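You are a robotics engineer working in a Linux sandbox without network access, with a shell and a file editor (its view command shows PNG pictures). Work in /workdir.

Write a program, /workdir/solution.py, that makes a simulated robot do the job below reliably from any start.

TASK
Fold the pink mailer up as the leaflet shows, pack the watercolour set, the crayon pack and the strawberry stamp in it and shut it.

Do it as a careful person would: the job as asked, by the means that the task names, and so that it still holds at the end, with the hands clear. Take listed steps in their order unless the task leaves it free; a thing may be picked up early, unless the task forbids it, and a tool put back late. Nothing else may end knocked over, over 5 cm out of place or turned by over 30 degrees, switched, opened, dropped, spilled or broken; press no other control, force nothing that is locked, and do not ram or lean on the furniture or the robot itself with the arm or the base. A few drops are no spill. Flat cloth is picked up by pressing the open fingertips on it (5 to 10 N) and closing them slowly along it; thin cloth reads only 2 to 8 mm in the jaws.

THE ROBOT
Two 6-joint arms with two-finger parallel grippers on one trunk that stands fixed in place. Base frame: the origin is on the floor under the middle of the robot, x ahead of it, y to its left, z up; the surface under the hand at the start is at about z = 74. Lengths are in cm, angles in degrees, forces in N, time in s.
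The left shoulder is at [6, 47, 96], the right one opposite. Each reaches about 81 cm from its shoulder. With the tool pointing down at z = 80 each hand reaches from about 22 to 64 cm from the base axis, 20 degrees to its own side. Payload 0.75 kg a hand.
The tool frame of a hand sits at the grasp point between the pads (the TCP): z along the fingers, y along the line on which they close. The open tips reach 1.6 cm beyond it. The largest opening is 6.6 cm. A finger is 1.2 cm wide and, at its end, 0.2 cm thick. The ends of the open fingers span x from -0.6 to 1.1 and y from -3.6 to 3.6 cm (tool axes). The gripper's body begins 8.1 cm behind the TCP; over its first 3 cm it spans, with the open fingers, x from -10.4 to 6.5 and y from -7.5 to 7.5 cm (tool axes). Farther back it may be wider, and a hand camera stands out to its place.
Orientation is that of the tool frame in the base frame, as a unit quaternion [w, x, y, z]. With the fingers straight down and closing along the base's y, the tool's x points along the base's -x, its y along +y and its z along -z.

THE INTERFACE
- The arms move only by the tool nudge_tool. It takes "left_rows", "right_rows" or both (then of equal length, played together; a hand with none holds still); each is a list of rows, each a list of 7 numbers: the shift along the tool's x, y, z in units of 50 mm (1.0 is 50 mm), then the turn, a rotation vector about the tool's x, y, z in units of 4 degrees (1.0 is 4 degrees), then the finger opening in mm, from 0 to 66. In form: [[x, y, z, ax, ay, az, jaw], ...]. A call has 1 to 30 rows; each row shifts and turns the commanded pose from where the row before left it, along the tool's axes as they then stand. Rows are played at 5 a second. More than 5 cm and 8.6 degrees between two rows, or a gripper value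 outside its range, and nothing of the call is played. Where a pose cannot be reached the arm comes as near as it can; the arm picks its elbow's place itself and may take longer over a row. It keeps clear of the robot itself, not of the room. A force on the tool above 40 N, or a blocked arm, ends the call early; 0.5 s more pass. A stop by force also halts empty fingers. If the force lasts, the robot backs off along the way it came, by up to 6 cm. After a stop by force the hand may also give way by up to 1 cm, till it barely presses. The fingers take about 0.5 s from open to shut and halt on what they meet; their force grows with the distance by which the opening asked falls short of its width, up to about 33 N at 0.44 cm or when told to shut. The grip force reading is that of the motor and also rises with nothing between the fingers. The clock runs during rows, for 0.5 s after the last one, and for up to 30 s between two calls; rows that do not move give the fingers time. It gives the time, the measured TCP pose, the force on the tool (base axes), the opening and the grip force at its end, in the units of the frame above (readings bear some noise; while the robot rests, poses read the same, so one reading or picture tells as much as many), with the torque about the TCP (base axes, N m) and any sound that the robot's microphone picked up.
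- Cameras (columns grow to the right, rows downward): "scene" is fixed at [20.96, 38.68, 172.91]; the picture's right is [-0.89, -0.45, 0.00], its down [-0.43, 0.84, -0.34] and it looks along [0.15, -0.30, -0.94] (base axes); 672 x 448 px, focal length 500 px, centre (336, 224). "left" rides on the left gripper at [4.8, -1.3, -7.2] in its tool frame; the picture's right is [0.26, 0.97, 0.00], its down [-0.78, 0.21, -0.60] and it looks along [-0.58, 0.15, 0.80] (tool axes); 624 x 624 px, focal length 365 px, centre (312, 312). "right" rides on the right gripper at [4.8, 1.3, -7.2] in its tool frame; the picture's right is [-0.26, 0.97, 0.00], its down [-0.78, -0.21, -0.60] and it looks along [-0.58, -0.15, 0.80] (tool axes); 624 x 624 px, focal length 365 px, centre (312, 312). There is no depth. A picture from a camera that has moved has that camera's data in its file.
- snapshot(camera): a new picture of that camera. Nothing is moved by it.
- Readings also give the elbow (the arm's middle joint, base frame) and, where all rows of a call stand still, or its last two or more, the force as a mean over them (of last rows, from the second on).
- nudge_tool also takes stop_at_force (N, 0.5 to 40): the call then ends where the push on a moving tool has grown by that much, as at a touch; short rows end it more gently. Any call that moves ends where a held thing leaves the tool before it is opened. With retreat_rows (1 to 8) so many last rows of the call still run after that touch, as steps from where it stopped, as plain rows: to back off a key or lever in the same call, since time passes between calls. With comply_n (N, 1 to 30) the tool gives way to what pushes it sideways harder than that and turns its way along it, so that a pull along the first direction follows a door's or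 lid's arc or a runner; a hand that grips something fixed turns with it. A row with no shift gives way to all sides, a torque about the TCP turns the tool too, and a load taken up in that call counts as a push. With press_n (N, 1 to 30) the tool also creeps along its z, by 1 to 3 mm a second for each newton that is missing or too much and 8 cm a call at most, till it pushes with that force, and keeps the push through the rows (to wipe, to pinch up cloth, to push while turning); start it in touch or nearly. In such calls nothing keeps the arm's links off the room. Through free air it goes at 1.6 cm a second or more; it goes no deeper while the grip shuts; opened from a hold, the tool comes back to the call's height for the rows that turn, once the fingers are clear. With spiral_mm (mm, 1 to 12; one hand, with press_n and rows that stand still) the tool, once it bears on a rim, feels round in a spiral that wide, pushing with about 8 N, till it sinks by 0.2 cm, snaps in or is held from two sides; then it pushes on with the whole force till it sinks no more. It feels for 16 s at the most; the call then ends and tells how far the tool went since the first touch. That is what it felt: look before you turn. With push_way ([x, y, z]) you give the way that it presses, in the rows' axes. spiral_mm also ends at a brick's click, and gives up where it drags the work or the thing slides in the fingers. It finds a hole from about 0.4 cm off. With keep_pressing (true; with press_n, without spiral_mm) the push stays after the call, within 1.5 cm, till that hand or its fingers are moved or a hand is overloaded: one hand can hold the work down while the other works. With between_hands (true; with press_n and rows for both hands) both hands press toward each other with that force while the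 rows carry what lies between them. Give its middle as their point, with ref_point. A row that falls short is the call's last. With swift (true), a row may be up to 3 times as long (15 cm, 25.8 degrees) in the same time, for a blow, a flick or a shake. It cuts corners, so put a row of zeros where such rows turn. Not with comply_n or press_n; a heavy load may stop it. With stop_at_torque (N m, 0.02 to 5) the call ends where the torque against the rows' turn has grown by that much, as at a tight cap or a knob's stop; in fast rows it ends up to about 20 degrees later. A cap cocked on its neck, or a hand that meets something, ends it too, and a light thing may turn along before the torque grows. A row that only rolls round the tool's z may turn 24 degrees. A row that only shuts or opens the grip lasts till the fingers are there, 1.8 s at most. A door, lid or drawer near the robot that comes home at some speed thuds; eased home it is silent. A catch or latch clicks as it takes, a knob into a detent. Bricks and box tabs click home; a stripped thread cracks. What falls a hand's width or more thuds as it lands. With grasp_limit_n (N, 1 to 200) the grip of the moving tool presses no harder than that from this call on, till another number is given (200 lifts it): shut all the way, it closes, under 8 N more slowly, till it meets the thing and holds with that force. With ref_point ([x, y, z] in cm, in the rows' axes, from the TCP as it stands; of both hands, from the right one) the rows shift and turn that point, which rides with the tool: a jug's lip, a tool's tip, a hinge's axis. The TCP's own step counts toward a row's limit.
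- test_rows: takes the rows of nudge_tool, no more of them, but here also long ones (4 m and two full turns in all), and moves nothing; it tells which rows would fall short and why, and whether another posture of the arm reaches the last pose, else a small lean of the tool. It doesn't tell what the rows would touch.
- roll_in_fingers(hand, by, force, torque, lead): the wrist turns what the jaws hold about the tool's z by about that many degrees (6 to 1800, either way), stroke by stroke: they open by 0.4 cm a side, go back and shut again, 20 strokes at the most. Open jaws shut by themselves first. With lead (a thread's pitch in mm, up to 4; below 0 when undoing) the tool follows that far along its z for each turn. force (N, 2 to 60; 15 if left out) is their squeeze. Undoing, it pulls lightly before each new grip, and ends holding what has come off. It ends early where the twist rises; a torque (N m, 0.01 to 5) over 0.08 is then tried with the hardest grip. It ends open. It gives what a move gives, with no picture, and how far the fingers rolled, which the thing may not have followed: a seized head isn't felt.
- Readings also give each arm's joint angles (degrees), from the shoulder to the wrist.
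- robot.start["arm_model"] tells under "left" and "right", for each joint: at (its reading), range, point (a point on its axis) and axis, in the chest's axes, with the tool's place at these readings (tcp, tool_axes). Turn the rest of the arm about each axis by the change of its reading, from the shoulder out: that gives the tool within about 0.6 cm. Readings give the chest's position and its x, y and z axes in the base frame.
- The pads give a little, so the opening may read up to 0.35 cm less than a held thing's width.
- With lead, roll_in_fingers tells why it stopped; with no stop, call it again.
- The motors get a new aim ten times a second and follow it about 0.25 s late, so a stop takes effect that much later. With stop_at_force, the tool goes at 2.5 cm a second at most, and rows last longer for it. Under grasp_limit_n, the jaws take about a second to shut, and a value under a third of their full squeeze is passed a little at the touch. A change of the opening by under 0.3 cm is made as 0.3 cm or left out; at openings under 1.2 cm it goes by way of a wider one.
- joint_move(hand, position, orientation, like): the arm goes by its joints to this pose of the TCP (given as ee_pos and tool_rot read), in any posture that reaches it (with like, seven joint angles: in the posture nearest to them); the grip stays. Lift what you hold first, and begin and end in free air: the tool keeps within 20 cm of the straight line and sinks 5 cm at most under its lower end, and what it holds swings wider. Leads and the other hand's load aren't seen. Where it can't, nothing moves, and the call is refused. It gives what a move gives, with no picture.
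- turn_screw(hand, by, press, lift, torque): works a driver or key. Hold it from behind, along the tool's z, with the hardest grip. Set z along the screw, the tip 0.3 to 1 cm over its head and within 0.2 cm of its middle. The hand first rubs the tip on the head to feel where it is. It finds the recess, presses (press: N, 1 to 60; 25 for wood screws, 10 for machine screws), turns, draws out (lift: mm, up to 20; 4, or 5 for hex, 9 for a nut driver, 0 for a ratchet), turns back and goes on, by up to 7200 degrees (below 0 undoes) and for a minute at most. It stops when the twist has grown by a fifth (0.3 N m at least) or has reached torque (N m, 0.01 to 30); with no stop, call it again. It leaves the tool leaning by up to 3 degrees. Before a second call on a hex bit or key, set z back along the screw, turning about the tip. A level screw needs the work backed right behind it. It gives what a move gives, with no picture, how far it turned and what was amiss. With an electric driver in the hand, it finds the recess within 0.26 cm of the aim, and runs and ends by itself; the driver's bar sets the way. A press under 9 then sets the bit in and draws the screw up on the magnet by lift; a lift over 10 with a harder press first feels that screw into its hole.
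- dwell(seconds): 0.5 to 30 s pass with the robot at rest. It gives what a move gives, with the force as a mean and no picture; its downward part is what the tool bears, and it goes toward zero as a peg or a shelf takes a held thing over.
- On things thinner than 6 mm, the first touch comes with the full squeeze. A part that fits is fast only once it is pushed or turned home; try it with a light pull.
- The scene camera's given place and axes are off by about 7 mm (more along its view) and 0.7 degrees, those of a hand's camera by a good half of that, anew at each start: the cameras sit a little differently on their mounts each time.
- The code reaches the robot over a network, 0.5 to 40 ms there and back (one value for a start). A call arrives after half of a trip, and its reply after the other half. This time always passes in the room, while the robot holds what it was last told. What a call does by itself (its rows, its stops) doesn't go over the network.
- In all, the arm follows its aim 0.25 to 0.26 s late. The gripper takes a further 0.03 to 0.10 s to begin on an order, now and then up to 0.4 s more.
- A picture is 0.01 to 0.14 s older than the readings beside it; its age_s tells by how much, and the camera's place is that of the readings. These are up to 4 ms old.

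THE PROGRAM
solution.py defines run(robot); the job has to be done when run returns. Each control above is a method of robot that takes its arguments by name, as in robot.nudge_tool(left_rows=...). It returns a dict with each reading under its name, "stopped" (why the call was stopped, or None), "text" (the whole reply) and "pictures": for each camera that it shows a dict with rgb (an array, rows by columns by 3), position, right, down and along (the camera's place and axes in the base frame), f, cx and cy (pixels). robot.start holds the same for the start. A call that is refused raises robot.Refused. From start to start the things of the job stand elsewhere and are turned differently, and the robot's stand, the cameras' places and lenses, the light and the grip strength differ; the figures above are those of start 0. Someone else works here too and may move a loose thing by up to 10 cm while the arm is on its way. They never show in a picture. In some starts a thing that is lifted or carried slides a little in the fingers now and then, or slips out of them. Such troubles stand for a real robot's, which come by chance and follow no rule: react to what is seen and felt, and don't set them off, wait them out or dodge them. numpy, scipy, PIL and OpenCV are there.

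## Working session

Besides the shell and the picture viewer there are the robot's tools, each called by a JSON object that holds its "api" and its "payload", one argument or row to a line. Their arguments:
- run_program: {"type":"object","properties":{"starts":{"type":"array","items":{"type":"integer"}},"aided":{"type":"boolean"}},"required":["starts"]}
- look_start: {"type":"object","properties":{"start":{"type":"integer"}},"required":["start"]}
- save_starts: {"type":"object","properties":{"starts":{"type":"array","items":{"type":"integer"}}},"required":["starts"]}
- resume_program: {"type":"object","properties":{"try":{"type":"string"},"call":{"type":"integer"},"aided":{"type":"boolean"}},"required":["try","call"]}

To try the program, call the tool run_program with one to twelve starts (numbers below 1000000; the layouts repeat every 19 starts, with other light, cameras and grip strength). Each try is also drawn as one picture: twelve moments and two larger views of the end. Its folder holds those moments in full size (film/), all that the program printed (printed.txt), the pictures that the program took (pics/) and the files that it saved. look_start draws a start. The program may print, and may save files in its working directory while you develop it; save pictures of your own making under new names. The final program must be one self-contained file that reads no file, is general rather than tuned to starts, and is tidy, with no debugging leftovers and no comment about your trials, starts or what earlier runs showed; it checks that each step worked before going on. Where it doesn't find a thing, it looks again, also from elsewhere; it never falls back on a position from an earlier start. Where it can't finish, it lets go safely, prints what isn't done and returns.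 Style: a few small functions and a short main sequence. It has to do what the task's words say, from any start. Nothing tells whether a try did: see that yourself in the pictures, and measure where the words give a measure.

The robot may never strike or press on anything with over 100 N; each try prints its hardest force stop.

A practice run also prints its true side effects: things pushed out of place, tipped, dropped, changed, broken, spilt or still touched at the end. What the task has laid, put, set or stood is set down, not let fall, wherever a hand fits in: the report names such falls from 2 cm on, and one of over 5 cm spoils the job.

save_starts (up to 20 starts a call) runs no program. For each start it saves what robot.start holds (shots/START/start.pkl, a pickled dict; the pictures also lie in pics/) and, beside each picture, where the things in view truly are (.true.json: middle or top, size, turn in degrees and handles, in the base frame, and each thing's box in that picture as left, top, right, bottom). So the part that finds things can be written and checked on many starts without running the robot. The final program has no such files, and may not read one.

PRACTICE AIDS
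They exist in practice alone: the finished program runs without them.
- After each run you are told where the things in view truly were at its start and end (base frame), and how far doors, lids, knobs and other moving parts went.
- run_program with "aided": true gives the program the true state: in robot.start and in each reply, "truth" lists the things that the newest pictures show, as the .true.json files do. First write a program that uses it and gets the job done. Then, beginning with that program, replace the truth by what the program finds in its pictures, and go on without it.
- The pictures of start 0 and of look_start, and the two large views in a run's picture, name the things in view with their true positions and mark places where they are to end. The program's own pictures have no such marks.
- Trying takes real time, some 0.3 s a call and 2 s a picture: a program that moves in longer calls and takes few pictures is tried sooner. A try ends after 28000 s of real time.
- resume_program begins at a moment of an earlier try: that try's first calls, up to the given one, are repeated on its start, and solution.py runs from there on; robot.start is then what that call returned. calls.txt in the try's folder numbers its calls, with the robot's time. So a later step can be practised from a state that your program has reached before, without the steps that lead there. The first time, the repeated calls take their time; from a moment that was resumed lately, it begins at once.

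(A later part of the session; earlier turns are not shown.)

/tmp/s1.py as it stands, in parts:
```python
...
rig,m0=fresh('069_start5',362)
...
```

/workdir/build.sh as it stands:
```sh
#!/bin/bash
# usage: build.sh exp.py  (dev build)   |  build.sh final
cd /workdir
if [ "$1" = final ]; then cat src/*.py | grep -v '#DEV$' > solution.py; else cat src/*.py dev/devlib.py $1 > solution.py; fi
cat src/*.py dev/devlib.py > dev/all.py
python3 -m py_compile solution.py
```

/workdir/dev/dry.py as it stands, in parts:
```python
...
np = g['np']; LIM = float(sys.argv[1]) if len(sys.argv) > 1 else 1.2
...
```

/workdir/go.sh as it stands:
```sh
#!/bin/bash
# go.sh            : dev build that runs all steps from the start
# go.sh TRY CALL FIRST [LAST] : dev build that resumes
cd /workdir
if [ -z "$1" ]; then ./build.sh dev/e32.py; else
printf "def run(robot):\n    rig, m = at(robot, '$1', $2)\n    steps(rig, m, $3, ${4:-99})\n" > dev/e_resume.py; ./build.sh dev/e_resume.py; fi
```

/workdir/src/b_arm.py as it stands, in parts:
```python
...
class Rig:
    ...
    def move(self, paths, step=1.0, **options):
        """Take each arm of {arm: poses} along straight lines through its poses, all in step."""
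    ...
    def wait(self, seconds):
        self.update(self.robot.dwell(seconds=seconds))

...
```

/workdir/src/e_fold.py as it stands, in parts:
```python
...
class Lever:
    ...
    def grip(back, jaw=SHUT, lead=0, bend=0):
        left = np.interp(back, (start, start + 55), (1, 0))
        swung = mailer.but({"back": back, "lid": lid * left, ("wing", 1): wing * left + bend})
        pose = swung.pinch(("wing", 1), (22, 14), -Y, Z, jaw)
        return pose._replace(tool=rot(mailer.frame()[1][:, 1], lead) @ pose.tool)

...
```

```bash
cd /workdir; cat src/e_fold.py
```

```text
# ---------------------------------------------------------------- holding and moving the mailer

CLEAR_OF_LID = -1.5  # u at which an upright hand's camera misses the lid


def take_hold(rig, arm, free, contact, step):
    """Bring a hand through poses in free air and on into touch, unless it's there already."""
    if np.linalg.norm(contact[-1].p - arm.goal().p) > 1.5:
        back_off(rig, arm)
        rig.approach({arm: free})
        rig.move({arm: contact}, step)


def hold(rig, arm, mailer, spot, lean=45, jaw=20):
    """Press the mailer on the table at (u, v), the hand leaning out to its own side."""
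    pose = mailer.touch((*spot, CARD), leaning(-90 * arm.side, lean), X * arm.side, jaw, 0, -10 * Z)
    take_hold(rig, arm, [*way_out(arm, pose)[::-1], pose.shifted(Z)], [pose.shifted(0), pose], 0.5)


def hold_bottom(rig, arm, mailer):
    hold(rig, arm, mailer, (-0.6, -4.5 + 2 * arm.side), 32, 52)


def hold_ears(rig, arm, mailer):
    """Lay the fingers across the two ears of this side and draw them down, so that front and back wall stand upright."""
    def across(height, jaw, load=0):
        return mailer.touch((0, 8.6 * arm.side, height), leaning(-90 * arm.side, 72), X * arm.side, jaw, 0, -load * Z)

    take_hold(rig, arm, [across(13, OPEN).backed(5), across(8, OPEN)],
              [across(6.8, OPEN), across(6.5, OPEN, 3), across(6.2, 48, 5), across(5.8, 32, 7), across(5.5, 22, 6)], 0.3)


def bear_down(rig, arm, mailer, load=10):
    """Lay the fingers across a side wall and press on it."""
    def across(height, push=0):
        return mailer.touch((-2.5, 8.5 * arm.side, height), leaning(-90 * arm.side, 60), X * arm.side, 20, 0, -push * Z)

    take_hold(rig, arm, [across(10).backed(8), across(7.5)], [across(6.3), across(6, load), across(6, load)], 0.7)


def astride(mailer, height, jaw, load=0):
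    """The right hand's pose with the fingers on both sides of the right wall, the camera toward the lid."""
    return mailer.touch((CLEAR_OF_LID, -10.45, height), -Z, -Y, jaw, 0, -load * Z)


def grip_wall(rig, mailer):
    """Take the finished right wall in the right hand and hold the mailer down by it."""
    above = astride(mailer, 10, 40)
    take_hold(rig, rig.right, [above.shifted(vec(-4, -6, 4)), above],
              [astride(mailer, 4.5, 40), *[astride(mailer, 4.5, SHUT)] * 3, astride(mailer, 4.5, SHUT, 10)], 1)


def carry(rig, mailer, goal):
    """Slide the mailer to (x, y, yaw) by its right wall."""
    let_go(rig, rig.left)
    grip_wall(rig, mailer)
    rig.move({rig.right: [astride(mailer, 4.5, SHUT, 3)]})
    mailer.state.update(zip(PLACE, goal))
    rig.move({rig.right: [astride(mailer, 4.5, SHUT, load) for load in (3, 10)]})


def slide(rig, mailer, goal):
    """Slide the mailer to (x, y, yaw) with both hands' fingertips, each on the first spot that it can follow."""
    def dragging(arm, spot, place):
        origin, turn = mailer.but(dict(zip(PLACE, place))).frame()
        point = origin + turn @ vec(spot[0], spot[1] * arm.side, CARD - TABLE)
        heading = np.degrees(np.arctan2(point[1] - 47 * arm.side, point[0] - 30))
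        return Mailer(0, 0, 0).touch(point, leaning(heading, 42), level(heading + 90), 12, 0, -10 * Z)

    spots = [(1, 15)] if mailer.state["back"] > 15 else [(9, 14), (2, 16), (12, 7), (21, 7), (-3, 22)]
    places = np.linspace([mailer.state[name] for name in PLACE], goal, 7)
    paths = {arm: max(([dragging(arm, spot, place) for place in places] for spot in spots),
                      key=lambda path: all(map(arm.at_ease, path))) for arm in rig.arms}
    back_off(rig, *rig.arms)
    rig.approach({arm: [*way_out(arm, path[0])[::-1], path[0].shifted(Z)] for arm, path in paths.items()})
    rig.move({arm: [path[0].shifted(0), path[0]] for arm, path in paths.items()}, 0.5)
    rig.move(paths)
    for _ in range(2):
        for arm in rig.arms:
            arm.sag = arm.sag + (arm.goal().p - arm.pose()[0]) * (1, 1, 0)
        rig.move({arm: path[-1:] * 2 for arm, path in paths.items()})
    mailer.state.update(zip(PLACE, goal))
    let_go(rig, *rig.arms)


def bring(rig, mailer, goal):
    """See to it that the mailer lies at (x, y, yaw)."""
    for _ in range(5):
        if np.all(np.abs(np.subtract([mailer.state[name] for name in PLACE], goal)) < (1.3, 1.3, 4.5)):
            return
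        (carry if mailer.state["top", -1] > 60 else slide)(rig, mailer, goal)
        look(rig, mailer)
    raise Trouble("the mailer doesn't slide into place")


# ---------------------------------------------------------------- folding

class Lever:
    """Poses in which the trailing finger of an open hand pries up a panel by its edge."""

    def __init__(self, mailer, name, edge, aside=0, finger=1):
        _, hinge, axis, _ = PANELS[name]
        self.mailer, self.out, self.finger = mailer, np.cross(Z, axis), finger
        self.start = max(mailer.state[name], 0)
        self.radius = (vec(*edge, 0) - hinge) @ self.out
        self.hinge = vec(*edge, 0) - self.radius * self.out
        self.fingers = rot(self.out, aside) @ (-cos(8) * Z - sin(8) * self.out)

    def at(self, angle, below=0.0, squeeze=0.0, down=0.0, off=0.0):
        """With the edge at this angle, the fingertip lower than it and `off` farther out, squeezing along the panel."""
        way, normal = cos(angle) * self.out + sin(angle) * Z, cos(angle) * Z - sin(angle) * self.out
        point = self.hinge + self.radius * way + below * self.fingers + off * self.out
        lift = 2 * normal if squeeze and not down else 0
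        return self.mailer.touch(point, self.fingers, self.out * self.finger, OPEN, self.finger, lift - squeeze * way - down * Z)

    def pry(self, rig, arm, end):
        """Take up the edge and raise it. Off the table only the friction of a hard squeeze can do that."""
        start = self.start if self.start > 6 else 0
        below, held = min(self.radius * sin(start), 1.5), rig.other(arm).goal()
        down, squeeze = (4, 8) if below < 0.6 else (0, 5)
        rig.approach({arm: [self.at(start, -12, off=-3), self.at(start, -3, off=-0.5),
                            self.at(start, min(below, self.radius * sin(start) - 1.2), off=1)]})
        stroke = [self.at(start, below, 0, down, 0.7), self.at(start, below, squeeze, down)] + [
            self.at(angle, below, np.interp(angle, (45, 80), (squeeze, 1))) for angle in np.linspace(start, end, 13)[1:]]
        rig.move({arm: stroke, rig.other(arm): [held._replace(push=held.push * Z - pose.push * (0.25, 0.25, 0))
                                                for pose in stroke]}, 0.4)
        rig.wait(2)

    def leave(self, rig, arm, angle):
        """Let the panel spring back from this angle and go up."""
        rig.move({arm: [self.at(0.8 * angle, 1), self.at(0.5 * angle, 1, off=1), self.at(0.5 * angle, -3, off=0.5),
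                        self.at(0.5 * angle, -10, off=-3)]})


def pry_wing(rig, arm, mailer):
    """Pry the left wing up, to serve as a handle for the lid and the back wall."""
    lever = Lever(mailer, ("wing", 1), (20.5, 15.53))
    end = 40 if lever.start < 8 else 85
    hold(rig, rig.right, mailer, (20.5, -5))
    lever.pry(rig, arm, end)
    lever.leave(rig, arm, end)


def swing_back_wall(rig, arm, mailer, angle=148):
    """Take the left wing and swing the lid with the back wall up to this angle."""
    start, wing, lid = mailer.state["back"], mailer.state["wing", 1], mailer.state["lid"]

    def grip(back, jaw=SHUT, lead=0, bend=0):
        left = np.interp(back, (start, start + 55), (1, 0))
        swung = mailer.but({"back": back, "lid": lid * left, ("wing", 1): wing * left + bend})
        pose = swung.pinch(("wing", 1), (22, 14), -Y, Z, jaw)
        return pose._replace(tool=rot(mailer.frame()[1][:, 1], lead) @ pose.tool)

    hold(rig, rig.right, mailer, (4.5, -19))
    rig.approach({arm: [grip(start, 40).backed(10), grip(start, 40).backed(4)]})
    rig.move({arm: [grip(start, 40), *[grip(start)] * 3]})
    rig.move({arm: [grip(back, SHUT, -8) for back in np.linspace(start, angle, 20)[1:]]}, 0.8)
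    rig.wait(6)
    rest, wing = 0.55 * angle, wing * (angle < 120)
    rig.move({arm: [grip(back) for back in np.linspace(angle, rest, 8)]})
    if not wing:  # the handle isn't needed any more: bend it flat again, out of the side flap's way
        rig.move({arm: [grip(rest, bend=-14), grip(rest, bend=-28)]})
        rig.wait(2)
    rig.move({arm: [grip(rest), grip(rest, 45), grip(rest, 45).backed(8)]})
    mailer.state.update({"back": rest, "lid": 4, ("wing", 1): 16 if wing else 4})


def start_back_wall(rig, arm, mailer):
    swing_back_wall(rig, arm, mailer, 105)


def pry_front_wall(rig, arm, mailer):
    lever = Lever(mailer, "front", (-13.3, -3.5))
    end = 40 if lever.start < 8 else 85
    hold(rig, rig.right, mailer, (2, -6.5))
    lever.pry(rig, arm, end)
    lever.leave(rig, arm, end)


def push_front_wall(rig, arm, mailer):
    """Push the front wall so far over that it stays upright."""
    lever = Lever(mailer, "front", (-13.3, -2.3), 21)
    hold(rig, rig.right, mailer, (2.5, -9.5))
    lever.pry(rig, arm, 137)
    rig.wait(4)
    rig.move({arm: [lever.at(angle, 1.5) for angle in (120, 100, 80, 65)] + [lever.at(65, -7)]})
    mailer.state.update({"front": 84, ("front ear", 1): -9, ("front ear", -1): -9})


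def turn_ear(rig, arm, mailer, wall, angle=148):
    """Push an ear round its crease with one finger of the open hand, well past square."""
    ear, end = (wall + " ear", arm.side), 1 if wall == "back" else -1

    def push(turned, off=0.4):
        state = {ear: turned, wall: np.interp(turned, (0, 90), (mailer.state[wall], 90))}
        turn, shift = mailer.but({**dict.fromkeys(PLACE, 0), **state}).placements()[ear]
        point = shift + turn @ vec(8.8 * end, 14.8 * arm.side, -off) - TABLE * Z
        heading = arm.side * np.interp(turned, (-20, 0, 40, 140), (-78, -92, -92, -84 + 8 * end))
        lean = 42 if wall == "back" else np.interp(turned, (-20, 60), (22, 42))
        return mailer.touch(point, leaning(heading, lean), level(heading - 90), OPEN, -arm.side * end)

    start, off = (0, 3) if wall == "back" else (-20, 3.5)  # pushing the front wall over bends its ears outward
    if mailer.state[ear] > 45:
        start, off = 35, 1.5
    rig.approach({arm: [push(start, off).backed(10), push(start, off)]})
    rig.move({arm: [push(turned) for turned in np.linspace(start, angle, 13)]}, 0.8)
    rig.wait(4)
    rig.move({arm: [push(turned) for turned in np.linspace(angle, 70, 6)] + [push(70).backed(10)]})
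    mailer.state[ear] = 82


def turn_ears(rig, arm, mailer):
    hold_bottom(rig, rig.other(arm), mailer)
    for wall in ("front", "back"):
        if mailer.state[wall + " ear", arm.side] < EAR_IN:
            turn_ear(rig, arm, mailer, wall)


def hold_for_flap(rig, arm, mailer):
    if arm is rig.right:
        hold_bottom(rig, rig.left, mailer)
    else:
        grip_wall(rig, mailer)


def kink_flap(rig, arm, mailer):
    """Pry up the inner wall at the end of a side flap, so that its edge stays off the table."""
    lever = Lever(mailer, ("inner", arm.side), (-1, 24.87 * arm.side), 0, arm.side)
    hold_for_flap(rig, arm, mailer)
    lever.pry(rig, arm, 55)
    lever.leave(rig, arm, 55)
    mailer.state["inner", arm.side] = 20


def lift_flap(rig, arm, mailer):
    """Slip the lower finger of the open hand under a side flap and stand it up."""
    def under(angle, radius=11.5):
        point = -1, arm.side * (HALF_WIDTH + radius * cos(angle)), 0.25 + radius * sin(angle)
        return mailer.touch(point, leaning(-90 * arm.side, np.interp(angle, (0, 40), (44, 55))), Y, OPEN, arm.side)

    hold_for_flap(rig, arm, mailer)
    rig.approach({arm: [under(30, 21), under(5, 15.2)]})
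    rig.move({arm: [under(0, 14.6), under(0, 12.6)]}, 0.5)
    rig.move({arm: [under(angle) for angle in range(10, 91, 10)]}, 0.7)
    rig.wait(2)
    rig.move({arm: [under(80), under(60), under(40, 14), under(40, 22)]})
    mailer.state["outer", arm.side] = 36


def roll_side(rig, arm, mailer):
    """One finger rolls the inner wall over the ears and pushes its foot home; the other keeps the outer wall upright."""
    s = arm.side

    def poses(*path):  # v and w of the leading fingertip, lean, opening
        return [mailer.touch((CLEAR_OF_LID, v * s, w), leaning(-90 * s, lean), -Y, jaw, s) for v, w, lean, jaw in path]

    if arm is rig.right:
        hold_ears(rig, rig.left, mailer)
    else:
        grip_wall(rig, mailer)
    rig.approach({arm: poses((26, 15, 16, 30), (25.5, 5, 16, 30))})
    rig.move({arm: poses((22.5, 5.2, 16, 40), (19.5, 7, 19, 55), (16.5, 9, 22, 66))}, 0.8)
    rig.move({arm: poses((13, 10.2, 26, 66), (10.3, 10.5, 26, 66), (8.4, 10.1, 26, 66), (6.8, 8.6, 26, 66),
                         (6.2, 6.7, 26, 58), (6.5, 5.1, 22, 49), (6.7, 3.2, 12, 44), (7.2, 1.6, 3, 39),
                         (7.3, 0.1, 0, 37))}, 0.5)
    truth(rig, "low", arm); where(rig, mailer, "", arm)  #DEV
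    rig.move({arm: poses((10, 0.2, 0, 10), *[(10.45, 0.3, 0, SHUT)] * 3)}, 0.25)
    truth(rig, "shut", arm); where(rig, mailer, "", arm)  #DEV
    rig.move({arm: poses((8.5, 0.6, 0, 36), (6, 1.5, 3, 66), (5.6, 5, 14, 66), (6.2, 9, 24, 66), (9, 12, 24, 66))}, 0.6)
    bear_down(rig, arm, mailer, 16)
    back_off(rig, arm)
    mailer.state.update({(name, s): 90 for name in ("outer", "top", "inner", "front ear", "back ear")}, front=90, back=90)
```

```bash
cd /workdir; cat src/f_pack.py src/g_shut.py src/h_main.py; cat dev/devlib.py dev/e32.py
```

```text
# ---------------------------------------------------------------- packing

BOARD = TABLE + 0.9
HANDY = vec(42, -26, 0)  # where the right hand works with the most room
RED, YELLOW, GREEN, BLUE = 0, 53, 120, 218  # hues


class Thing(NamedTuple):
    name: str
    size: tuple  # length, width, height
    hue: float
    patch: tuple  # size of what shows that hue
    spot: tuple  # u, v and the heading of its length in the mailer


THINGS = (Thing("watercolour set", (11, 5, 1.6), BLUE, (11, 5, 1.6), (0, 1.2, 0)),
          Thing("crayon pack", (9.2, 5.4, 1.7), YELLOW, (9.2, 5.4, 1.7), (0, -5.1, 0)),
          Thing("strawberry stamp", (4.5, 4.5, 1.8), RED, (2.6, 2.6, 0), (-1.9, 6.4, -90)))


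def hue_plan(view, hue, middle, reach, scale):
    """Seen from above at the height of `middle`: 1 on what has this hue, 0 on other print, glare and the robot, else below 0."""
    h, s, v = cv2.split(cv2.cvtColor(view.plan(view.rgb, middle[2], middle, reach, scale).astype(np.float32), cv2.COLOR_RGB2HSV))
    own = (np.abs(wrap(h - hue)) < (30 if hue == GREEN else 10)) & (s > 0.6) & (v > 40)
    own = cv2.morphologyEx(own.astype(np.uint8), cv2.MORPH_CLOSE, np.ones((int(0.8 * scale) * 2 + 1,) * 2))
    return np.where(own, 1, np.where((s > 0.7) | (s < 0.12) | (v < 55), 0, -0.5)).astype(np.float32)


def locate(views, thing, guess, reach, headings=range(0, 180, 3), scale=8):
    """Seek a thing round a guess at its top's middle. Gives that point, its heading and how well it matches."""
    rim = 7
    plans = [hue_plan(view, thing.hue, guess, reach + rim, scale) for view in views]
    box = np.array([(a, b, c) for a in (-0.5, 0.5) for b in (-0.5, 0.5) for c in (0, -1)]) * thing.patch
    best = guess, 0, 0
    for heading in headings:
        match, area = 0, 0
        for view, plan in zip(views, plans):
            rays = guess + box @ rot(Z, heading).T - view.place
            corners = view.place + rays * (guess[2] - view.place[2]) / rays[:, 2:] - guess + rim
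            shape = np.zeros((2 * rim * scale + 1,) * 2, np.float32)
            cv2.fillConvexPoly(shape, cv2.convexHull(np.round(corners[:, 1::-1] * scale * 8).astype(np.int32)), 1, shift=3)
            halo = cv2.dilate(shape, np.ones((scale + 1,) * 2)) - shape
            match, area = match + cv2.matchTemplate(plan, shape - 0.5 * halo, cv2.TM_CCORR), area + shape.sum()
        _, score, _, (column, row) = cv2.minMaxLoc(match)
        if score / area > best[2]:
            best = guess + vec(row / scale - reach, column / scale - reach, 0), heading, score / area
    return best


def find(rig, thing):
    """Where a thing lies, roughly: the scene camera looks first, then the right hand's from several places."""
    arm = rig.right
    for place in (None, (34, -24), (34, -40), (48, -32), (46, -18), (30, -8)):
        if place:
            rig.approach({arm: [Pose(vec(*place, 104), axes(leaning(0, 25), Y), OPEN)] * 2})
        top, heading, match = locate([View(rig, place and arm)], thing, vec(42, -15, BOARD + thing.size[2]), 40,
                                     range(0, 180, 10), 3)
        print("find", thing.name, top.round(1), heading, round(match, 2))  #DEV
        if match > 0.28:
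            return top, heading
    raise Trouble(f"the {thing.name} isn't in view")


def inspect(views, thing, top):
    """From close by: the middle of the thing's top and its heading, or None where it isn't there."""
    top, heading, match = locate(views, thing, top, 4)
    print("inspect", top.round(2), heading, round(match, 2))  #DEV
    if match < 0.55:
        return None
    if thing.hue == RED:  # the berry is printed off the middle and askew; its leaves tell how
        berry, leaves = (np.argwhere(hue_plan(views[-1], hue, top, 2.5, 10) > 0.5) / 10 - 2.5 for hue in (RED, GREEN))
        if len(leaves) > 30:
            way = leaves.mean(0) - berry.mean(0)
            top, heading = top + vec(*berry.mean(0) + 0.28 * way, 0), np.degrees(np.arctan2(way[1], way[0])) - 109
    beside = top + np.outer((-1, 1), level(heading + 90)) * (thing.size[1] / 2 + 0.9) - thing.size[2] * Z
    red, _, blue = (sample(views[-1].rgb[..., i], views[-1].project(beside)) for i in range(3))
    return vec(*top[:2], (TABLE if np.all(blue > red) else BOARD) + thing.size[2]), heading


def holding(foot, heading, jaw):
    """The upright pose that holds a thing whose underside has its middle at `foot`."""
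    return Pose(foot + 1.85 * Z - 0.7 * level(heading), axes(-Z, level(heading - 90)), jaw)


def grasp_heading(arm, thing, top, heading):
    """The best way round for the hand to take a thing, clear of the robot and the mailer; None if there is none."""
    options = []
    for turned in heading + np.arange(0, 360, 90 if thing.size[0] == thing.size[1] else 180):
        pose = holding(top - thing.size[2] * Z, turned, OPEN)
        if arm.at_ease(pose):
            options.append(((HAND_OUTLINE @ pose.tool[1]).max(), turned))
    return min(options)[1] if options else None


def drag_closer(rig, arm, thing, top, heading):
    """Draw a thing, with the fingertips on its top, to where the hand can take it."""
    way = unit((HANDY - top) * (1, 1, 0))
    distance = next(d for d in range(2, 40) if d == 39 or grasp_heading(arm, thing, top + way * d, heading) is not None)
    fingers = axes(-cos(28) * Z - sin(28) * way, np.cross(way, Z))
    start = Pose(top - 1.3 * fingers[:, 2], fingers, 25, -4 * Z)
    rig.approach({arm: [start.shifted(12 * Z), start.shifted(1.5 * Z)]})
    rig.move({arm: [start.shifted(0), start, start._replace(p=start.p + way * (distance + 2))]}, 0.5)
    let_go(rig, arm)


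def pick(rig, arm, thing):
    """Find a thing, take it and lift it. Tells whether it is in the jaws."""
    top, heading = find(rig, thing)
    turned = grasp_heading(arm, thing, top, heading)
    if turned is None:
        return drag_closer(rig, arm, thing, top, heading)
    grip, views = holding(top - thing.size[2] * Z, turned, OPEN), []
    for height, aside in ((14, -1), (7, 2)):
        rig.approach({arm: [grip.shifted(height * Z + aside * level(turned))] * 2})
        views.append(View(rig, arm))
    seen = inspect(views, thing, top)
    if seen is None:
        return park(rig, arm)
    top, heading = seen
    turned += wrap(heading - turned, 90 if thing.size[0] == thing.size[1] else 180)
    grip = holding(top - thing.size[2] * Z, turned, OPEN)
    rig.move({arm: [grip.shifted(5 * Z), grip.shifted(2.5 * Z)]})
    arm.learn()
    rig.move({arm: [grip]}, 0.5)
    where(rig, rig.m, "around", arm)  #DEV
    rig.move({arm: [grip._replace(jaw=SHUT)] * 3})
    held = abs(arm.width - thing.size[1]) < 0.5
    print("width", arm.width)  #DEV
    lifted = grip._replace(jaw=SHUT if held else OPEN)
    rig.move({arm: [lifted, lifted.shifted(8 * Z)]})
    return held


def put(rig, arm, mailer, thing):
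    """Set the thing in the jaws down on its spot in the mailer. Tells whether it got there."""
    origin, turn = mailer.frame()
    u, v, heading = thing.spot + vec(0, 0, mailer.state["yaw"])

    def at(u, v, height, slid=0.0, jaw=SHUT):
        return holding(origin + turn @ vec(u, v, height) - slid * level(heading), heading, jaw)

    beside = holding(vec(36, -24, TABLE + 9), thing.spot[2], SHUT)
    rig.approach({arm: [beside, at(u - 2, v, 9), at(u, v, 8.5)]})
    p, _ = arm.pose()
    expected = p + 0.7 * level(heading) + (thing.size[2] - 1.85) * Z
    top, _, match = locate([View(rig, arm)], thing, expected, 2.5, [heading])
    slid = (top - expected) @ level(heading) if match > 0.3 and thing.hue != RED else 0
    print("in hand", (top - expected).round(2), round(slid, 2), round(match, 2), arm.width)  #DEV
    if arm.width < thing.size[1] - 0.5:
        rig.move({arm: [at(u - 2, v, 9), beside]}, 1.5)
        return False
    rig.move({arm: [at(u, v, 8, slid), at(u, v, 3, slid), at(u, v, CARD - 0.15, slid)]}, 0.5)
    where(rig, mailer, "down", arm)  #DEV
    jaw = 10 * arm.width + 9
    rig.move({arm: [at(u, v, CARD, slid, jaw)] * 3 + [at(u, v, 8, slid, jaw), at(u - 2, v, 9, slid, OPEN)]})
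    truth(rig, "left", arm)  #DEV
    items(rig, mailer)  #DEV
    rig.move({arm: [beside]}, 1.5)
    return True


def pack(rig, mailer, thing):
    arm = rig.right
    for _ in range(6):
        bring(rig, mailer, FOR_PACKING)
        let_go(rig, *rig.arms)
        if pick(rig, arm, thing) and put(rig, arm, mailer, thing):
            return park(rig, arm)
        park(rig, arm)
    raise Trouble(f"the {thing.name} isn't packed")


# ---------------------------------------------------------------- shutting

def crease_tuck(rig, arm, mailer, angle=112):
    """Pinch the tuck flap from the side and roll it over."""
    def grip(turned, jaw=SHUT):
        return mailer.but({"tuck": turned}).pinch("tuck", (29.1, 8.3 * arm.side), level(-100 * arm.side), Z * arm.side, jaw)

    start, rest = mailer.state["tuck"], 0.52 * angle
    bear_down(rig, rig.other(arm), mailer)
    rig.approach({arm: [grip(start, 50).backed(12), grip(start, 50).backed(5)]})
    rig.move({arm: [grip(start, 50), *[grip(start)] * 3]})
    rig.move({arm: [grip(turned) for turned in np.linspace(start, angle, 9)]})
    rig.wait(2)
    rig.move({arm: [grip(turned) for turned in np.linspace(angle, rest, 4)] + [grip(rest, 40), grip(rest, 40).backed(10)]})
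    mailer.state["tuck"] = rest


def fold_wing(rig, arm, mailer, angle=168):
    """Push a wing round with the front finger till the jaws squeeze it against the lid."""
    s = arm.side

    def push(turned, off=0.15):
        turn, shift = mailer.but({**dict.fromkeys(PLACE, 0), ("wing", s): turned}).placements()["wing", s]
        point = shift + turn @ vec(18.8, 14 * s, -off * (turned < 140)) - TABLE * Z
        return mailer.touch(point, leaning(-90 * s, 78), -X * s, np.interp(turned, (110, 180), (OPEN, 5)), s)

    start = np.clip(mailer.state["wing", s] - 10, 0, 70)
    bear_down(rig, rig.other(arm), mailer)
    rig.approach({arm: [push(start, 2).backed(12), push(start, 2).backed(4)]})
    rig.move({arm: [push(start, 2)] + [push(turned) for turned in np.linspace(start, angle, 14)]}, 0.7)
    rig.wait(4)
    rig.move({arm: [push(turned) for turned in np.linspace(angle, 80, 7)] + [push(80).backed(10)]})
    mailer.state["wing", s] = 92


def close_lid(rig, arm, mailer):
    """Squeeze the corner of lid and tuck flap from the side, lead the flap in behind the front wall and press the lid home."""
    s, inward = arm.side, -arm.side * mailer.frame()[1][:, 1]

    def corner(lid, tuck, off=0.0, load=0.0):
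        placed = mailer.but({"lid": lid, "tuck": tuck}).placements()
        on_flap, apex, on_lid = (placed[name][1] + placed[name][0] @ vec(u, 7.3 * s, 0)
                                 for name, u in (("tuck", 29.5), ("lid", 26.15), ("lid", 22.8)))
        into = unit(on_flap + on_lid - 2 * apex)
        tool = axes(cos(23) * inward + sin(23) * into, (on_flap - on_lid) * s)
        return Pose((on_flap + on_lid) / 2 - off * into - tool @ vec(-0.35, 0, 1.6), tool,
                    min(10 * np.linalg.norm(on_flap - on_lid), OPEN), -load * Z)

    def on_top(height, load=0):
        return mailer.touch((-2.5, 7.3 * s, height), leaning(-90 * s, 58), -X * s, OPEN, -s, (0, 0, -load))

    lid, tuck = mailer.state["lid"], mailer.state["tuck"]
    let_go(rig, rig.other(arm))
    rig.approach({arm: [corner(lid, tuck, 2).backed(8), corner(lid, tuck, 1.5)]})
    rig.move({arm: [corner(lid, tuck), corner(lid, 80, 0, 1.5), corner(lid + 3, 100, 0, 3), corner(lid + 8, 118, 0, 3)]}, 0.4)
    truth(rig, "wrapped", None); where(rig, mailer, rig.reply.get("right_finger_force"), arm)  #DEV
    rig.move({arm: [corner(angle, 118, 0, 2.5) for angle in np.linspace(lid + 8, 50, 6)]}, 0.6)
    truth(rig, "over", None); where(rig, mailer, rig.reply.get("right_finger_force"), arm)  #DEV
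    rig.move({arm: [corner(angle, 118, 0, 2.5) for angle in (60, 72)]}, 0.5)
    truth(rig, "in", None); where(rig, mailer, "", arm)  #DEV
    rig.move({arm: [on_top(9.2, 1.5)]}, 0.4)
    truth(rig, "taken", None); where(rig, mailer, "", arm)  #DEV
    rig.move({arm: [on_top(7.1, 2), on_top(7, 7)]}, 0.4)
    rig.wait(8)
    truth(rig, "pressed", None); where(rig, mailer, "", arm)  #DEV
    rig.move({arm: [on_top(7.3), on_top(10), on_top(16).backed(8)]})
    mailer.state.update(lid=90, tuck=90)


# ---------------------------------------------------------------- the job

EAR_IN = 62
# Places (x, y, yaw) of the mailer at which both hands reach what they need.
FOR_WING, FOR_WALLS, FOR_RIGHT, FOR_LEFT = (28.5, 12.5, -6), (41, 12.5, -1), (35, 11.5, -6), (42, 0.5, 15)
FOR_PACKING, FOR_LID = (32, 0, 25), (39, 0, 0)

# Where, with which hand, what to do, and how far which creases have to stay folded after it.
FOLDING = (
    (FOR_WING, "left", pry_wing, {("wing", 1): 38}),
    (FOR_WING, "left", start_back_wall, {"back": 28}),
    (FOR_WALLS, "left", pry_front_wall, {"front": 12}),
    (FOR_WALLS, "left", push_front_wall, {"front": 74}),
    (FOR_WALLS, "left", swing_back_wall, {"back": 70}),
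    (FOR_WALLS, "left", turn_ears, {("front ear", 1): EAR_IN, ("back ear", 1): EAR_IN}),
    (FOR_WALLS, "right", turn_ears, {("front ear", -1): EAR_IN, ("back ear", -1): EAR_IN}),
    (FOR_RIGHT, "right", kink_flap, {("inner", -1): 11}),
    (FOR_RIGHT, "right", lift_flap, {("outer", -1): 18}),
    (FOR_RIGHT, "right", roll_side, {("outer", -1): 80, ("top", -1): 65, ("inner", -1): 65}),
    (FOR_LEFT, "left", kink_flap, {("inner", 1): 11}),
    (FOR_LEFT, "left", lift_flap, {("outer", 1): 18}),
    (FOR_LEFT, "left", roll_side, {("outer", 1): 80, ("top", 1): 65, ("inner", 1): 65}))
SHUTTING = (
    (FOR_LID, "left", fold_wing, {("wing", 1): 84}),
    (FOR_LID, "right", crease_tuck, {"tuck": 45}),
    (FOR_LID, "right", fold_wing, {("wing", -1): 84}),
    (FOR_LID, "right", close_lid, {"lid": 84}))


def fold(rig, mailer, place, hand, action, wanted):
    """Do one step of the leaflet, again if need be, till the cameras show that it holds."""
    arm = getattr(rig, hand)
    for tries in range(5):
        if all(mailer.state[name] >= angle for name, angle in wanted.items()):
            return
        if tries == 4:
            raise Trouble(f"{action.__name__.replace('_', ' ')} with the {hand} hand doesn't work")
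        try:
            bring(rig, mailer, place)
            back_off(rig, arm)
            action(rig, arm, mailer)
            park(rig, arm)
        except Trouble as trouble:
            print("Starting over:", trouble)
            failed(rig, trouble)  #DEV
            let_go(rig, *rig.arms)
        look(rig, mailer, *wanted)

import pickle, os, sys, time
np.set_printoptions(precision=2, suppress=True, linewidth=200)
class Counted:
    def __init__(self, robot, n=0):
        self._r, self.n, self.start, self.Refused = robot, n, robot.start, robot.Refused
    def __getattr__(self, name):
        f = getattr(self._r, name)
        def g(**k):
            self.n += 1
            return f(**k)
        return g
def checkpoint(tag, rig, mailer, **extra):
    d = dict(arms=[dict(a.__dict__) for a in rig.arms], rig={k: v for k, v in rig.__dict__.items() if k not in ('robot', 'left', 'right', 'arms', 'views', 'reply', 'm')}, mailer=dict(mailer.__dict__), n=rig.robot.n, extra=extra)
    pickle.dump(d, open(f'ck_{tag}.pkl', 'wb')); print('CHECKPOINT', tag, 'call', rig.robot.n)
def restore(robot, path):
    d = pickle.load(open(path, 'rb'))
    rig = Rig.__new__(Rig); rig.__dict__.update(d['rig']); rig.robot = Counted(robot, d['n']) if robot else None
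    rig.arms = []
    for a in d['arms']:
        arm = Arm.__new__(Arm); arm.push = np.zeros(3); arm.__dict__.update(a); rig.arms.append(arm)
    rig.left, rig.right = rig.arms
    m = Mailer(0, 0, 0); m.__dict__.update(d['mailer'])
    return rig, m
def overlay(view, mailer, name=None):
    im = view.rgb.copy()
    for o in mailer.outlines():
        o = in_front(o, view)
        if len(o) > 2: cv2.polylines(im, [np.round(np.clip(view.project(o), -3e3, 3e3) * 8).astype(np.int32)], True, (0, 255, 0), 1, cv2.LINE_AA, 3)
    if name: cv2.imwrite(name, im[..., ::-1])
    return im
def dump_views(name, views, mailer):
    pickle.dump(([dict({k: v for k, v in v.__dict__.items() if k not in ('rig', 'arm')}, armname=v.arm.name if v.arm else None) for v in views], dict(mailer.state)), open(name, 'wb'))
def load_views(name, rig):
    ds, st = pickle.load(open(name, 'rb')); out = []
    for d in ds:
        v = View.__new__(View); v.__dict__.update(d); v.rig = rig; v.arm = getattr(rig, d['armname']) if d['armname'] else None; out.append(v)
    m = Mailer(0, 0, 0); m.state.update(st)
    return out, m
def short(n):
    w = n.replace('pink mailer', '').split()
    return ''.join(x[0] for x in w).upper() if len(w) > 1 else (w[0] if w else 'box')
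KEYS = {'front ear': 'front ear', 'back ear': 'back ear', 'lid wing': 'wing', 'outer wall': 'outer', 'wall top': 'top', 'inner wall': 'inner'}
def true_state(T, yaw0):
    st = {}; axis = {}; piv = {}; cen = {}
    for t in T:
        if t['name'] == 'pink mailer': st.update(x=t['centre'][0], y=t['centre'][1], yaw=wrap(t['yaw'] + 90), tilt=t['tilt'])
        if 'now' in t and t['name'].startswith('pink'):
            w = t['name'].replace('pink mailer ', '').split(); s = {'left': 1, 'right': -1}.get(w[0])
            key = (KEYS[' '.join(w[1:])], s) if s else {'front wall': 'front', 'back wall': 'back', 'lid': 'lid'}.get(' '.join(w), 'tuck')
            st[key] = t['now']; axis[key] = np.array(t['axis']) * (s or 1); piv[key] = np.array(t['pivot']); cen[key] = np.array(t['centre'])
    Tm = rot(Z, st.get('yaw', yaw0))
    def elev(name):
        for s in (1, -1):
            if (name, s) in axis: a = Tm.T @ axis[name, s]; return np.degrees(np.arctan2(a[2], a[0]))
    if 'back' not in st and elev('back ear') is not None: st['back'] = elev('back ear')
    if 'front' not in st and elev('front ear') is not None: st['front'] = -elev('front ear')
    if 'lid' not in st and 'back' in st and elev('wing') is not None: st['lid'] = wrap(elev('wing') - st['back'])
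    for s in (1, -1):
        for k in ('top', 'inner'):
            if (k, s) in piv and ('outer', s) not in st and k == 'top' and 'x' in st:
                a = Tm.T @ (piv[k, s] - (st['x'], st['y'], 74.15)); st['outer', s] = np.degrees(np.arctan2(a[2], a[1] * s - 10.83))
    return st
def show(st):
    n = lambda k: k if isinstance(k, str) else 'LR'[k[1] < 0] + ''.join(w[0] for w in k[0].split())
    return ' '.join(f"{n(k)}={v:.{1 if k in ('x', 'y') else 0}f}" for k, v in st.items() if abs(v) > 2.5 or k in ('x', 'y', 'yaw'))
def truth(rig, tag='', *arms):
    T = []
    if globals().get('QUIET'): return
    for a in arms or (None,): v = View(rig, a); T += rig.truth or []
    st = true_state(T, rig.m.state['yaw']); rig.true = st
    print(f'[{tag}] #{rig.robot.n}', show({k: st[k] for k in ['x', 'y', 'yaw', 'tilt', *PANELS] if k in st}))
    return v
def where(rig, mailer, tag='', *arms):
    o, T = mailer.frame()
    print(f'  ({tag})', *[f"{a.name[0]} miss {(T.T @ (a.pose()[0] - a.goal()[0])).round(1)} {np.linalg.norm(to_rotvec(a.pose()[1].T @ a.goal()[1])):.0f}deg F {a.force.round()} w {a.width}" for a in arms or rig.arms])
def tipat(arm, m, finger=0):
    o, T = m.frame(); p, R = arm.pose()
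    return T.T @ (p + R @ vec(0.25, finger * arm.width / 2, 1.6) - o)
def relook(rig, m, tag='', arms=(None,), extra={}):
    v = truth(rig, tag, *arms[::-1])
    m.state.update({k: x for k, x in rig.true.items() if k != 'tilt'})
    e = fit_mailer([v], m, {'x': 1, 'y': 1, 'yaw': 3, **extra}, (12, 8, 4))
    print('    fit', len(e), np.median(np.abs(e)).round(2), np.round([m.state[k] for k in ('x', 'y', 'yaw', *extra)], 2))
    return v
STATES = {}
def _state(rig):
    import copy
    return copy.deepcopy(dict(arms=[dict(a.__dict__) for a in rig.arms], rig={k: v for k, v in rig.__dict__.items() if k not in ('robot', 'left', 'right', 'arms', 'views', 'reply', 'm', 'truth')}, mailer=dict(rig.m.__dict__), n=rig.robot.n))
def _save(rig):
    if getattr(rig, 'm', None) is not None and hasattr(rig.robot, 'n'):
        STATES[rig.robot.n] = _state(rig); pickle.dump(STATES, open('states.pkl', 'wb'))
_play = Rig.play
def _play2(self, tracks, **o):
    _save(self); r = _play(self, tracks, **o); _save(self); return r
Rig.play = _play2
def at(robot, name, n):
    """state of try `name` after call n"""
    S = pickle.load(open(f'/workdir/runs/{name}/states.pkl', 'rb'))
    k = max(k for k in S if k <= n); d = S[k]; d['n'] = n; print('resumed from state', k, 'at call', n)
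    pickle.dump(d, open('/tmp/_ck.pkl', 'wb'))
    rig, m = restore(robot, '/tmp/_ck.pkl'); STATES.update({j: s for j, s in S.items() if j < k})
    return rig, m
_restore = restore
def restore(robot, path):
    rig, m = _restore(robot, path); rig.m = m; return rig, m

_update = Rig.update
def _update2(self, reply):
    _update(self, reply)
    for l in reply['text'].split('\n'):
        if any(w in l for w in ('sound', 'click', 'heard', 'thud', 'microphone')): print('  SOUND', self.robot.n if hasattr(self.robot, 'n') else '', l[:150])
Rig.update = _update2
def record(rig, m, views, creases):
    rig_prior[:] = [dict(m.state), creases, time.process_time()]
rig_prior = []
def report(rig, m, views, errors, creases):
    st = true_state([t for v in views for t in v.truth or []], m.state['yaw']); rig.true = st; rig.truth = [t for v in views for t in v.truth or []]
    n = lambda k: k if isinstance(k, str) else 'LR'[k[1] < 0] + ''.join(w[0] for w in k[0].split())
    keys = [k for k in ('x', 'y', 'yaw', *PANELS) if k in PLACE or abs(m.state[k]) > 6 or abs(st.get(k, 0)) > 6 or k in rig_prior[1]]
    def one(k):
        d = 1 if k in ('x', 'y') else 0
        off = k in st and abs(st[k] - m.state[k]) > (0.45 if d else 1.5 if k == 'yaw' else 5)
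        return f"{n(k)}={m.state[k]:.{d}f}" + (f"(!{st[k]:.{d}f})" if off else '')
    print(f"[look] #{rig.robot.n} t={rig.reply['time_s']:.0f}", *map(one, keys), f"e={np.mean(np.abs(errors) < 2):.2f}", *(['TILT', st['tilt']] if st.get('tilt', 0) > 2 else []))
    with open('looks.pkl', 'ab') as f:
        pickle.dump(([dict({k: v for k, v in v.__dict__.items() if k not in ('rig', 'arm', 'truth', 'rgb')}, png=cv2.imencode('.png', v.rgb)[1], armname=v.arm.name if v.arm else None) for v in views], rig_prior[0], rig_prior[1], st, rig.robot.n), f)
    _save(rig)
def failed(rig, e):
    import traceback; print('   at', [f'{f.name}:{f.lineno}' for f in traceback.extract_tb(e.__traceback__)][1:-1], rig.robot.n)
    if 'DRY' in globals(): raise e
    truth(rig, 'trouble')
def items(rig, m):
    o, T = m.frame()
    for t in {t['name']: t for t in rig.truth or []}.values():
        if t['name'] in [x.name for x in THINGS]: print('   ', t['name'], (T.T @ (t['centre'] - o)).round(1), wrap(t['yaw'] - m.state['yaw'], 180).round(), t['tilt'])
def steps(rig, m, first=0, last=99):
    todo = [(fold, x) for x in FOLDING] + [(pack, (x,)) for x in THINGS] + [(fold, x) for x in SHUTTING]
    for i, (f, args) in list(enumerate(todo))[first:last]:
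        print('==', i, args[0].name if f is pack else args[2].__name__, 'from call', rig.robot.n); _save(rig)
        try: f(rig, m, *args)
        except Exception as e:
            if 'DRY' in globals(): raise
            import traceback; print('FAILED', repr(e), [f'{f.name}:{f.lineno}' for f in traceback.extract_tb(e.__traceback__)], rig.robot.n); return truth(rig, 'failed')
    let_go(rig, *rig.arms); print('END')

_print = print
def print(*a, **k):
    if 'file' in k or 'DRY' in globals(): return _print(*a, **k)
    with open('log.txt', 'a') as f: _print(*a, **k, file=f)
def run(robot):
    if 'DRY' in globals():
        rig, m = restore(robot, '/workdir/runs/017_start5/ck_ready.pkl')
        park(rig, *rig.arms); NOTES.clear()
    else:
        rig = Rig(Counted(robot)); m = rig.m = get_ready(rig)
    steps(rig, m)
_T = {'w': (52.5, -29.1, -86), 'c': (43.7, -30, -81), 's': (59, -28.2, -79)}
class _V:
    def __init__(s, *a): pass
def _find(rig, th): x, y, h = _T[th.name[0]]; return vec(x, y, 76.5), h
DRY_STUBS = dict(View=_V, find=_find, inspect=lambda v, th, top: _find(None, th), locate=lambda v, th, g, *a: (g, 0, 1), items=lambda *a: None)
DRY_LOOK = {('wing', 1): [22, 48], 'back': [44, 79], 'front': [17, 85]}
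```

```bash
cd /workdir; cat dev/dryf.sh; cat dev/dry.py | head -150; time dev/dryf.sh dev/e32.py 2>&1 | tail -80
```

```text
#!/bin/bash
cd /workdir; ./build.sh $1 && python3 dev/dry.py $2 | grep -v '^drag:.*\(dummy-wing\|finger-back ear\|rail-plate 2\)'
"""kinematic dry run of solution.py: catches unreachable poses, typos and tight clearances"""
import sys, os, io, contextlib, traceback
os.makedirs('/tmp/dry', exist_ok=True); os.chdir('/tmp/dry')
g = {'__name__': 'sol', 'DRY': True}
exec(compile(open('/workdir/solution.py').read(), 'solution.py', 'exec'), g)
exec(open('/workdir/dev/clear.py').read(), g)
np = g['np']; LIM = float(sys.argv[1]) if len(sys.argv) > 1 else 1.2
class Fake:
    start = {}; Refused = Exception
    def __getattr__(self, n): return lambda **k: {}
margins = g['MARGINS'] = []; notes = g['NOTES'] = {}
def play(self, tracks, carrying=False, **o):
    where = [f for f in traceback.extract_stack() if f.filename == 'solution.py' and f.name not in ('move', 'approach', 'park', 'run', 'steps', 'fold', 'take_hold', 'let_go', 'bring')][-2:]
    tag = g['STAGE'][0] + ' ' + '/'.join(f'{f.name}:{f.lineno}' for f in where)
    n = max(len(t) for t in tracks.values()); g['TIPS'] = traceback.extract_stack()[-2].name != 'move'; tag += ' SWEEP' * g['TIPS']
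    for i in range(n):
        for arm, track in tracks.items():
            q, jaw, arm.push = track[min(i, len(track) - 1)]
            arm.aim = arm.read = q; arm.jaw = jaw; arm.width = jaw / 10 or g.get("DRY_WIDTH", 4.98)
            d = np.minimum(q - g['JOINT_LOW'], g['JOINT_HIGH'] - q); margins.append((round(d.min()), tag, arm.name, int(d.argmin()) + 1, q.round(0)))
        if LIM > 0 and (i % 2 == 0 or i == n - 1 or g['TIPS']):
            for arm in tracks:
                other = self.left if arm is self.right else self.right
                O = np.vstack(list(g['hand_points'](other, other.aim, other.jaw).values()))
                for k, c in g['clearances'](self, self.m, arm, arm.aim, arm.jaw, O).items():
                    if c < (LIM + 1.5 if k[1] in ('plate', 'other hand') or g['TIPS'] else LIM - 0.7 if k[0] == 'finger' else LIM): d = notes.setdefault((tag, arm.name[0]), {}); d[k] = min(c, d.get(k, 9))
    self.reply = {'text': '', 'stopped': None}
    return True
g["Rig"].align = lambda s: None; g["Rig"].play = play; g['Rig'].update = lambda s, r: None
for n in ('truth', 'relook', 'checkpoint', 'where', 'look', 'check', 'report'): g[n] = lambda *a, **k: None
def look(rig, m, *creases):
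    for c in creases:
        if c in LOOK: m.state[c] = LOOK[c].pop(0) if LOOK[c] else m.state[c]
LOOK = g.get('DRY_LOOK', {}); g['look'] = look
g.update(g.get('DRY_STUBS', {}))
buf = io.StringIO(); g['STAGE'] = ['']
def pr(*a, **k):
    if a and a[0] == '==': g['STAGE'][0] = str(a[1])
    print(*a, **k)
g['print'] = pr
try:
    with contextlib.redirect_stdout(buf): g['run'](Fake())
    print('dry ok; least margin', min(margins, key=lambda x: x[0]) if margins else None)
except Exception:
    print(''.join(l for l in traceback.format_exc().splitlines(True)[-12:] if '^^' not in l and '~~' not in l))
for (tag, a), d in notes.items(): print(tag, a, '; '.join(f"{k[0]}-{k[1] if isinstance(k[1], str) else k[1][0] + ' ' + 'LR'[k[1][1] < 0]} {c:.1f}" for k, c in d.items()))
dry ok; least margin (1, '4 swing_back_wall:880', 'left', 2, array([  4.,  66.,  54.,  79., 114.,  63.]))
1 start_back_wall:887/swing_back_wall:874 l finger-wing L 0.3
2 slide:795 r finger-back ear R 0.1; dummy-wing R 0.8
2 slide:795 l finger-back ear L 0.4
2 slide:799 l finger-back ear L 0.4
2 slide:799 r dummy-wing R 0.8
4 swing_back_wall:874 l finger-wing L 0.3
4 swing_back_wall:875 l finger-wing L 0.4; rail-table 0.5
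4 swing_back_wall:878 l rail-table 0.6; dummy-table 0.8
5 turn_ears:934/turn_ear:924 l finger-front ear L 0.1; rail-wing L 0.0; cam-wing L 0.3
5 turn_ears:934/turn_ear:926 l rail-wing L 0.1; finger-front ear L 0.0
5 turn_ears:934/turn_ear:923 l cam-wing L 0.5
6 hold_bottom:739/hold:735 l rail-front 1.0; rail-lid 1.2
6 turn_ears:934/turn_ear:924 r finger-front ear R 0.1; rail-wing R 0.0; cam-other hand 1.4; cam-wing R 0.5
6 turn_ears:934/turn_ear:926 r rail-wing R 0.1; cam-other hand 1.4; finger-front ear R 0.0
6 turn_ears:934/turn_ear:923 r cam-wing R 0.4
7 slide:792/back_off:655 l rail-front 1.0; rail-lid 1.2
7 hold_bottom:739/hold:735 l rail-front 1.0; rail-lid 1.2
7 kink_flap:948/pry:843 l rail-front 1.0; rail-lid 1.2
9 hold_ears:747/back_off:655 l rail-front 1.0; rail-lid 1.2
9 roll_side:979 r dummy-plate 1.9
9 roll_side:980 r dummy-plate 2.0; finger-inner R 0.2
9 roll_side:981 r finger-inner R 0.3; finger-front ear R 0.0
9 roll_side:985 r finger-front ear R 0.1
9 roll_side:987 r finger-front ear R 0.1
9 roll_side:988/bear_down:756 r cam-inner R 0.0; wrist-inner R 0.5; rail-inner R 1.1
9 roll_side:989/back_off:655 r rail-inner R 1.1; cam-inner R 0.1; wrist-inner R 0.5
10 carry:774/grip_wall:767 r cam-lid 1.0; cam-tuck 0.8; cam-wing R 1.1
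10 carry:775 r cam-lid 1.2; cam-wing R 1.2
10 carry:777 r cam-lid 1.2; cam-wing R 1.2
10 kink_flap:948/pry:843 r cam-lid 1.2; cam-wing R 1.2
12 roll_side:980 l finger-inner L 0.2
12 roll_side:981 l finger-inner L 0.3; cam-wing L 0.8; finger-front ear L 0.0
12 roll_side:985 l finger-front ear L 0.0
12 roll_side:987 l finger-front ear L 0.1; cam-wing L 0.8; cam-lid 1.1
12 roll_side:988/bear_down:756 l cam-inner L 0.0; rail-wing L 0.7; wrist-inner L 0.5; rail-inner L 1.1
12 roll_side:989/back_off:655 l rail-wing L 0.7; rail-inner L 1.1; cam-inner L 0.1; wrist-inner L 0.5
13 pack:1157/carry:775 r cam-lid 1.2; cam-wing R 1.2
13 pack:1157/carry:777 r rail-lid 0.0; rail-wing R 0.0; cam-wing R 0.0; wrist-lid 0.7; wrist-wing R 0.1; finger-wing R 0.0; cam-lid 0.0; wrist-tuck 0.6
13 pack:1158/back_off:655 r cam-lid 1.0; cam-wing R 1.1; cam-tuck 0.6
13 pack:1159/put:1135 r cam-lid 0.0; cam-tuck 0.1
13 pack:1159/put:1144 r cam-lid 0.0; cam-tuck 0.1; dummy-plate 2.5
13 pack:1159/put:1147 r cam-lid 0.0; dummy-plate 2.5; cam-tuck 0.1
14 pack:1159/put:1135 r cam-lid 0.0; cam-tuck 0.1
14 pack:1159/put:1144 r cam-lid 0.0; cam-tuck 0.1
14 pack:1159/put:1147 r cam-lid 0.0; cam-tuck 0.1
15 pack:1159/put:1135 SWEEP r dummy-wing R 2.3
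15 pack:1159/put:1135 r rail-lid 0.2; rail-tuck 0.0; rail-wing L 0.4
15 pack:1159/put:1144 r rail-lid 0.2; rail-tuck 0.1; rail-wing L 0.4; rail-plate 1.7
15 pack:1159/put:1147 r rail-plate 1.7; rail-lid 0.2; rail-wing L 0.4; finger-front 0.2; rail-tuck 0.1
16 carry:774/grip_wall:767 r cam-lid 1.0; cam-tuck 0.8; cam-wing R 1.1
16 carry:775 r cam-lid 1.2; cam-wing R 1.2
16 carry:777 r cam-lid 1.2; cam-wing R 1.2
16 bear_down:756/back_off:655 r cam-lid 1.0; cam-wing R 1.1; cam-tuck 0.6
16 fold_wing:1192/bear_down:756 r rail-wing R 1.1
16 fold_wing:1194 l cam-wing L 0.2; rail-wing L 0.1; dummy-wing L 0.4; finger-wing L 0.4
16 fold_wing:1196 l rail-wing L 0.1; cam-wing L 0.2; dummy-wing L 0.4; finger-wing L 0.4
17 back_off:655 r rail-wing R 1.1
17 crease_tuck:1176 r rail-wing R 1.2
17 crease_tuck:1178 r rail-wing R 1.2
18 fold_wing:1194 r cam-wing R 0.0; rail-wing R 0.0; dummy-wing R 0.3
18 fold_wing:1196 r rail-wing R 0.3; cam-wing R 0.0; dummy-wing R 0.3
19 close_lid:1219 r finger-lid 0.1; finger-wing R 0.1
19 close_lid:1221 r finger-lid 0.1; finger-wing R 0.1
real	0m51.954s
user	0m48.881s
sys	0m2.810s
```

```bash
cd /workdir; nproc; python3 - <<'E'
import re
p='src/e_fold.py'; s=open(p).read()
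s=s.replace("""    rig.move({arm: [grip(back) for back in np.linspace(angle, rest, 8)]})
    if not wing:  # the handle isn't needed any more: bend it flat again, out of the side flap's way
        rig.move({arm: [grip(rest, bend=-14), grip(rest, bend=-28)]})
        rig.wait(2)
""","""    rig.move({arm: [grip(back) for back in np.linspace(angle, rest + 20, 6)]})
    if not wing:  # the handle isn't needed any more: bend it flat again, out of the side flap's way
        rig.move({arm: [grip(rest + 20, bend=bend) for bend in (-14, -28)]})
        rig.wait(2)
""")
open(p,'w').write(s)
E
dev/dryf.sh dev/e32.py 0; ./go.sh
```

```text
2
dry ok; least margin (6, '0 pry_wing:857/hold:735', 'right', 2, array([ 42.,  61.,  58.,  56.,  35., -77.]))
```

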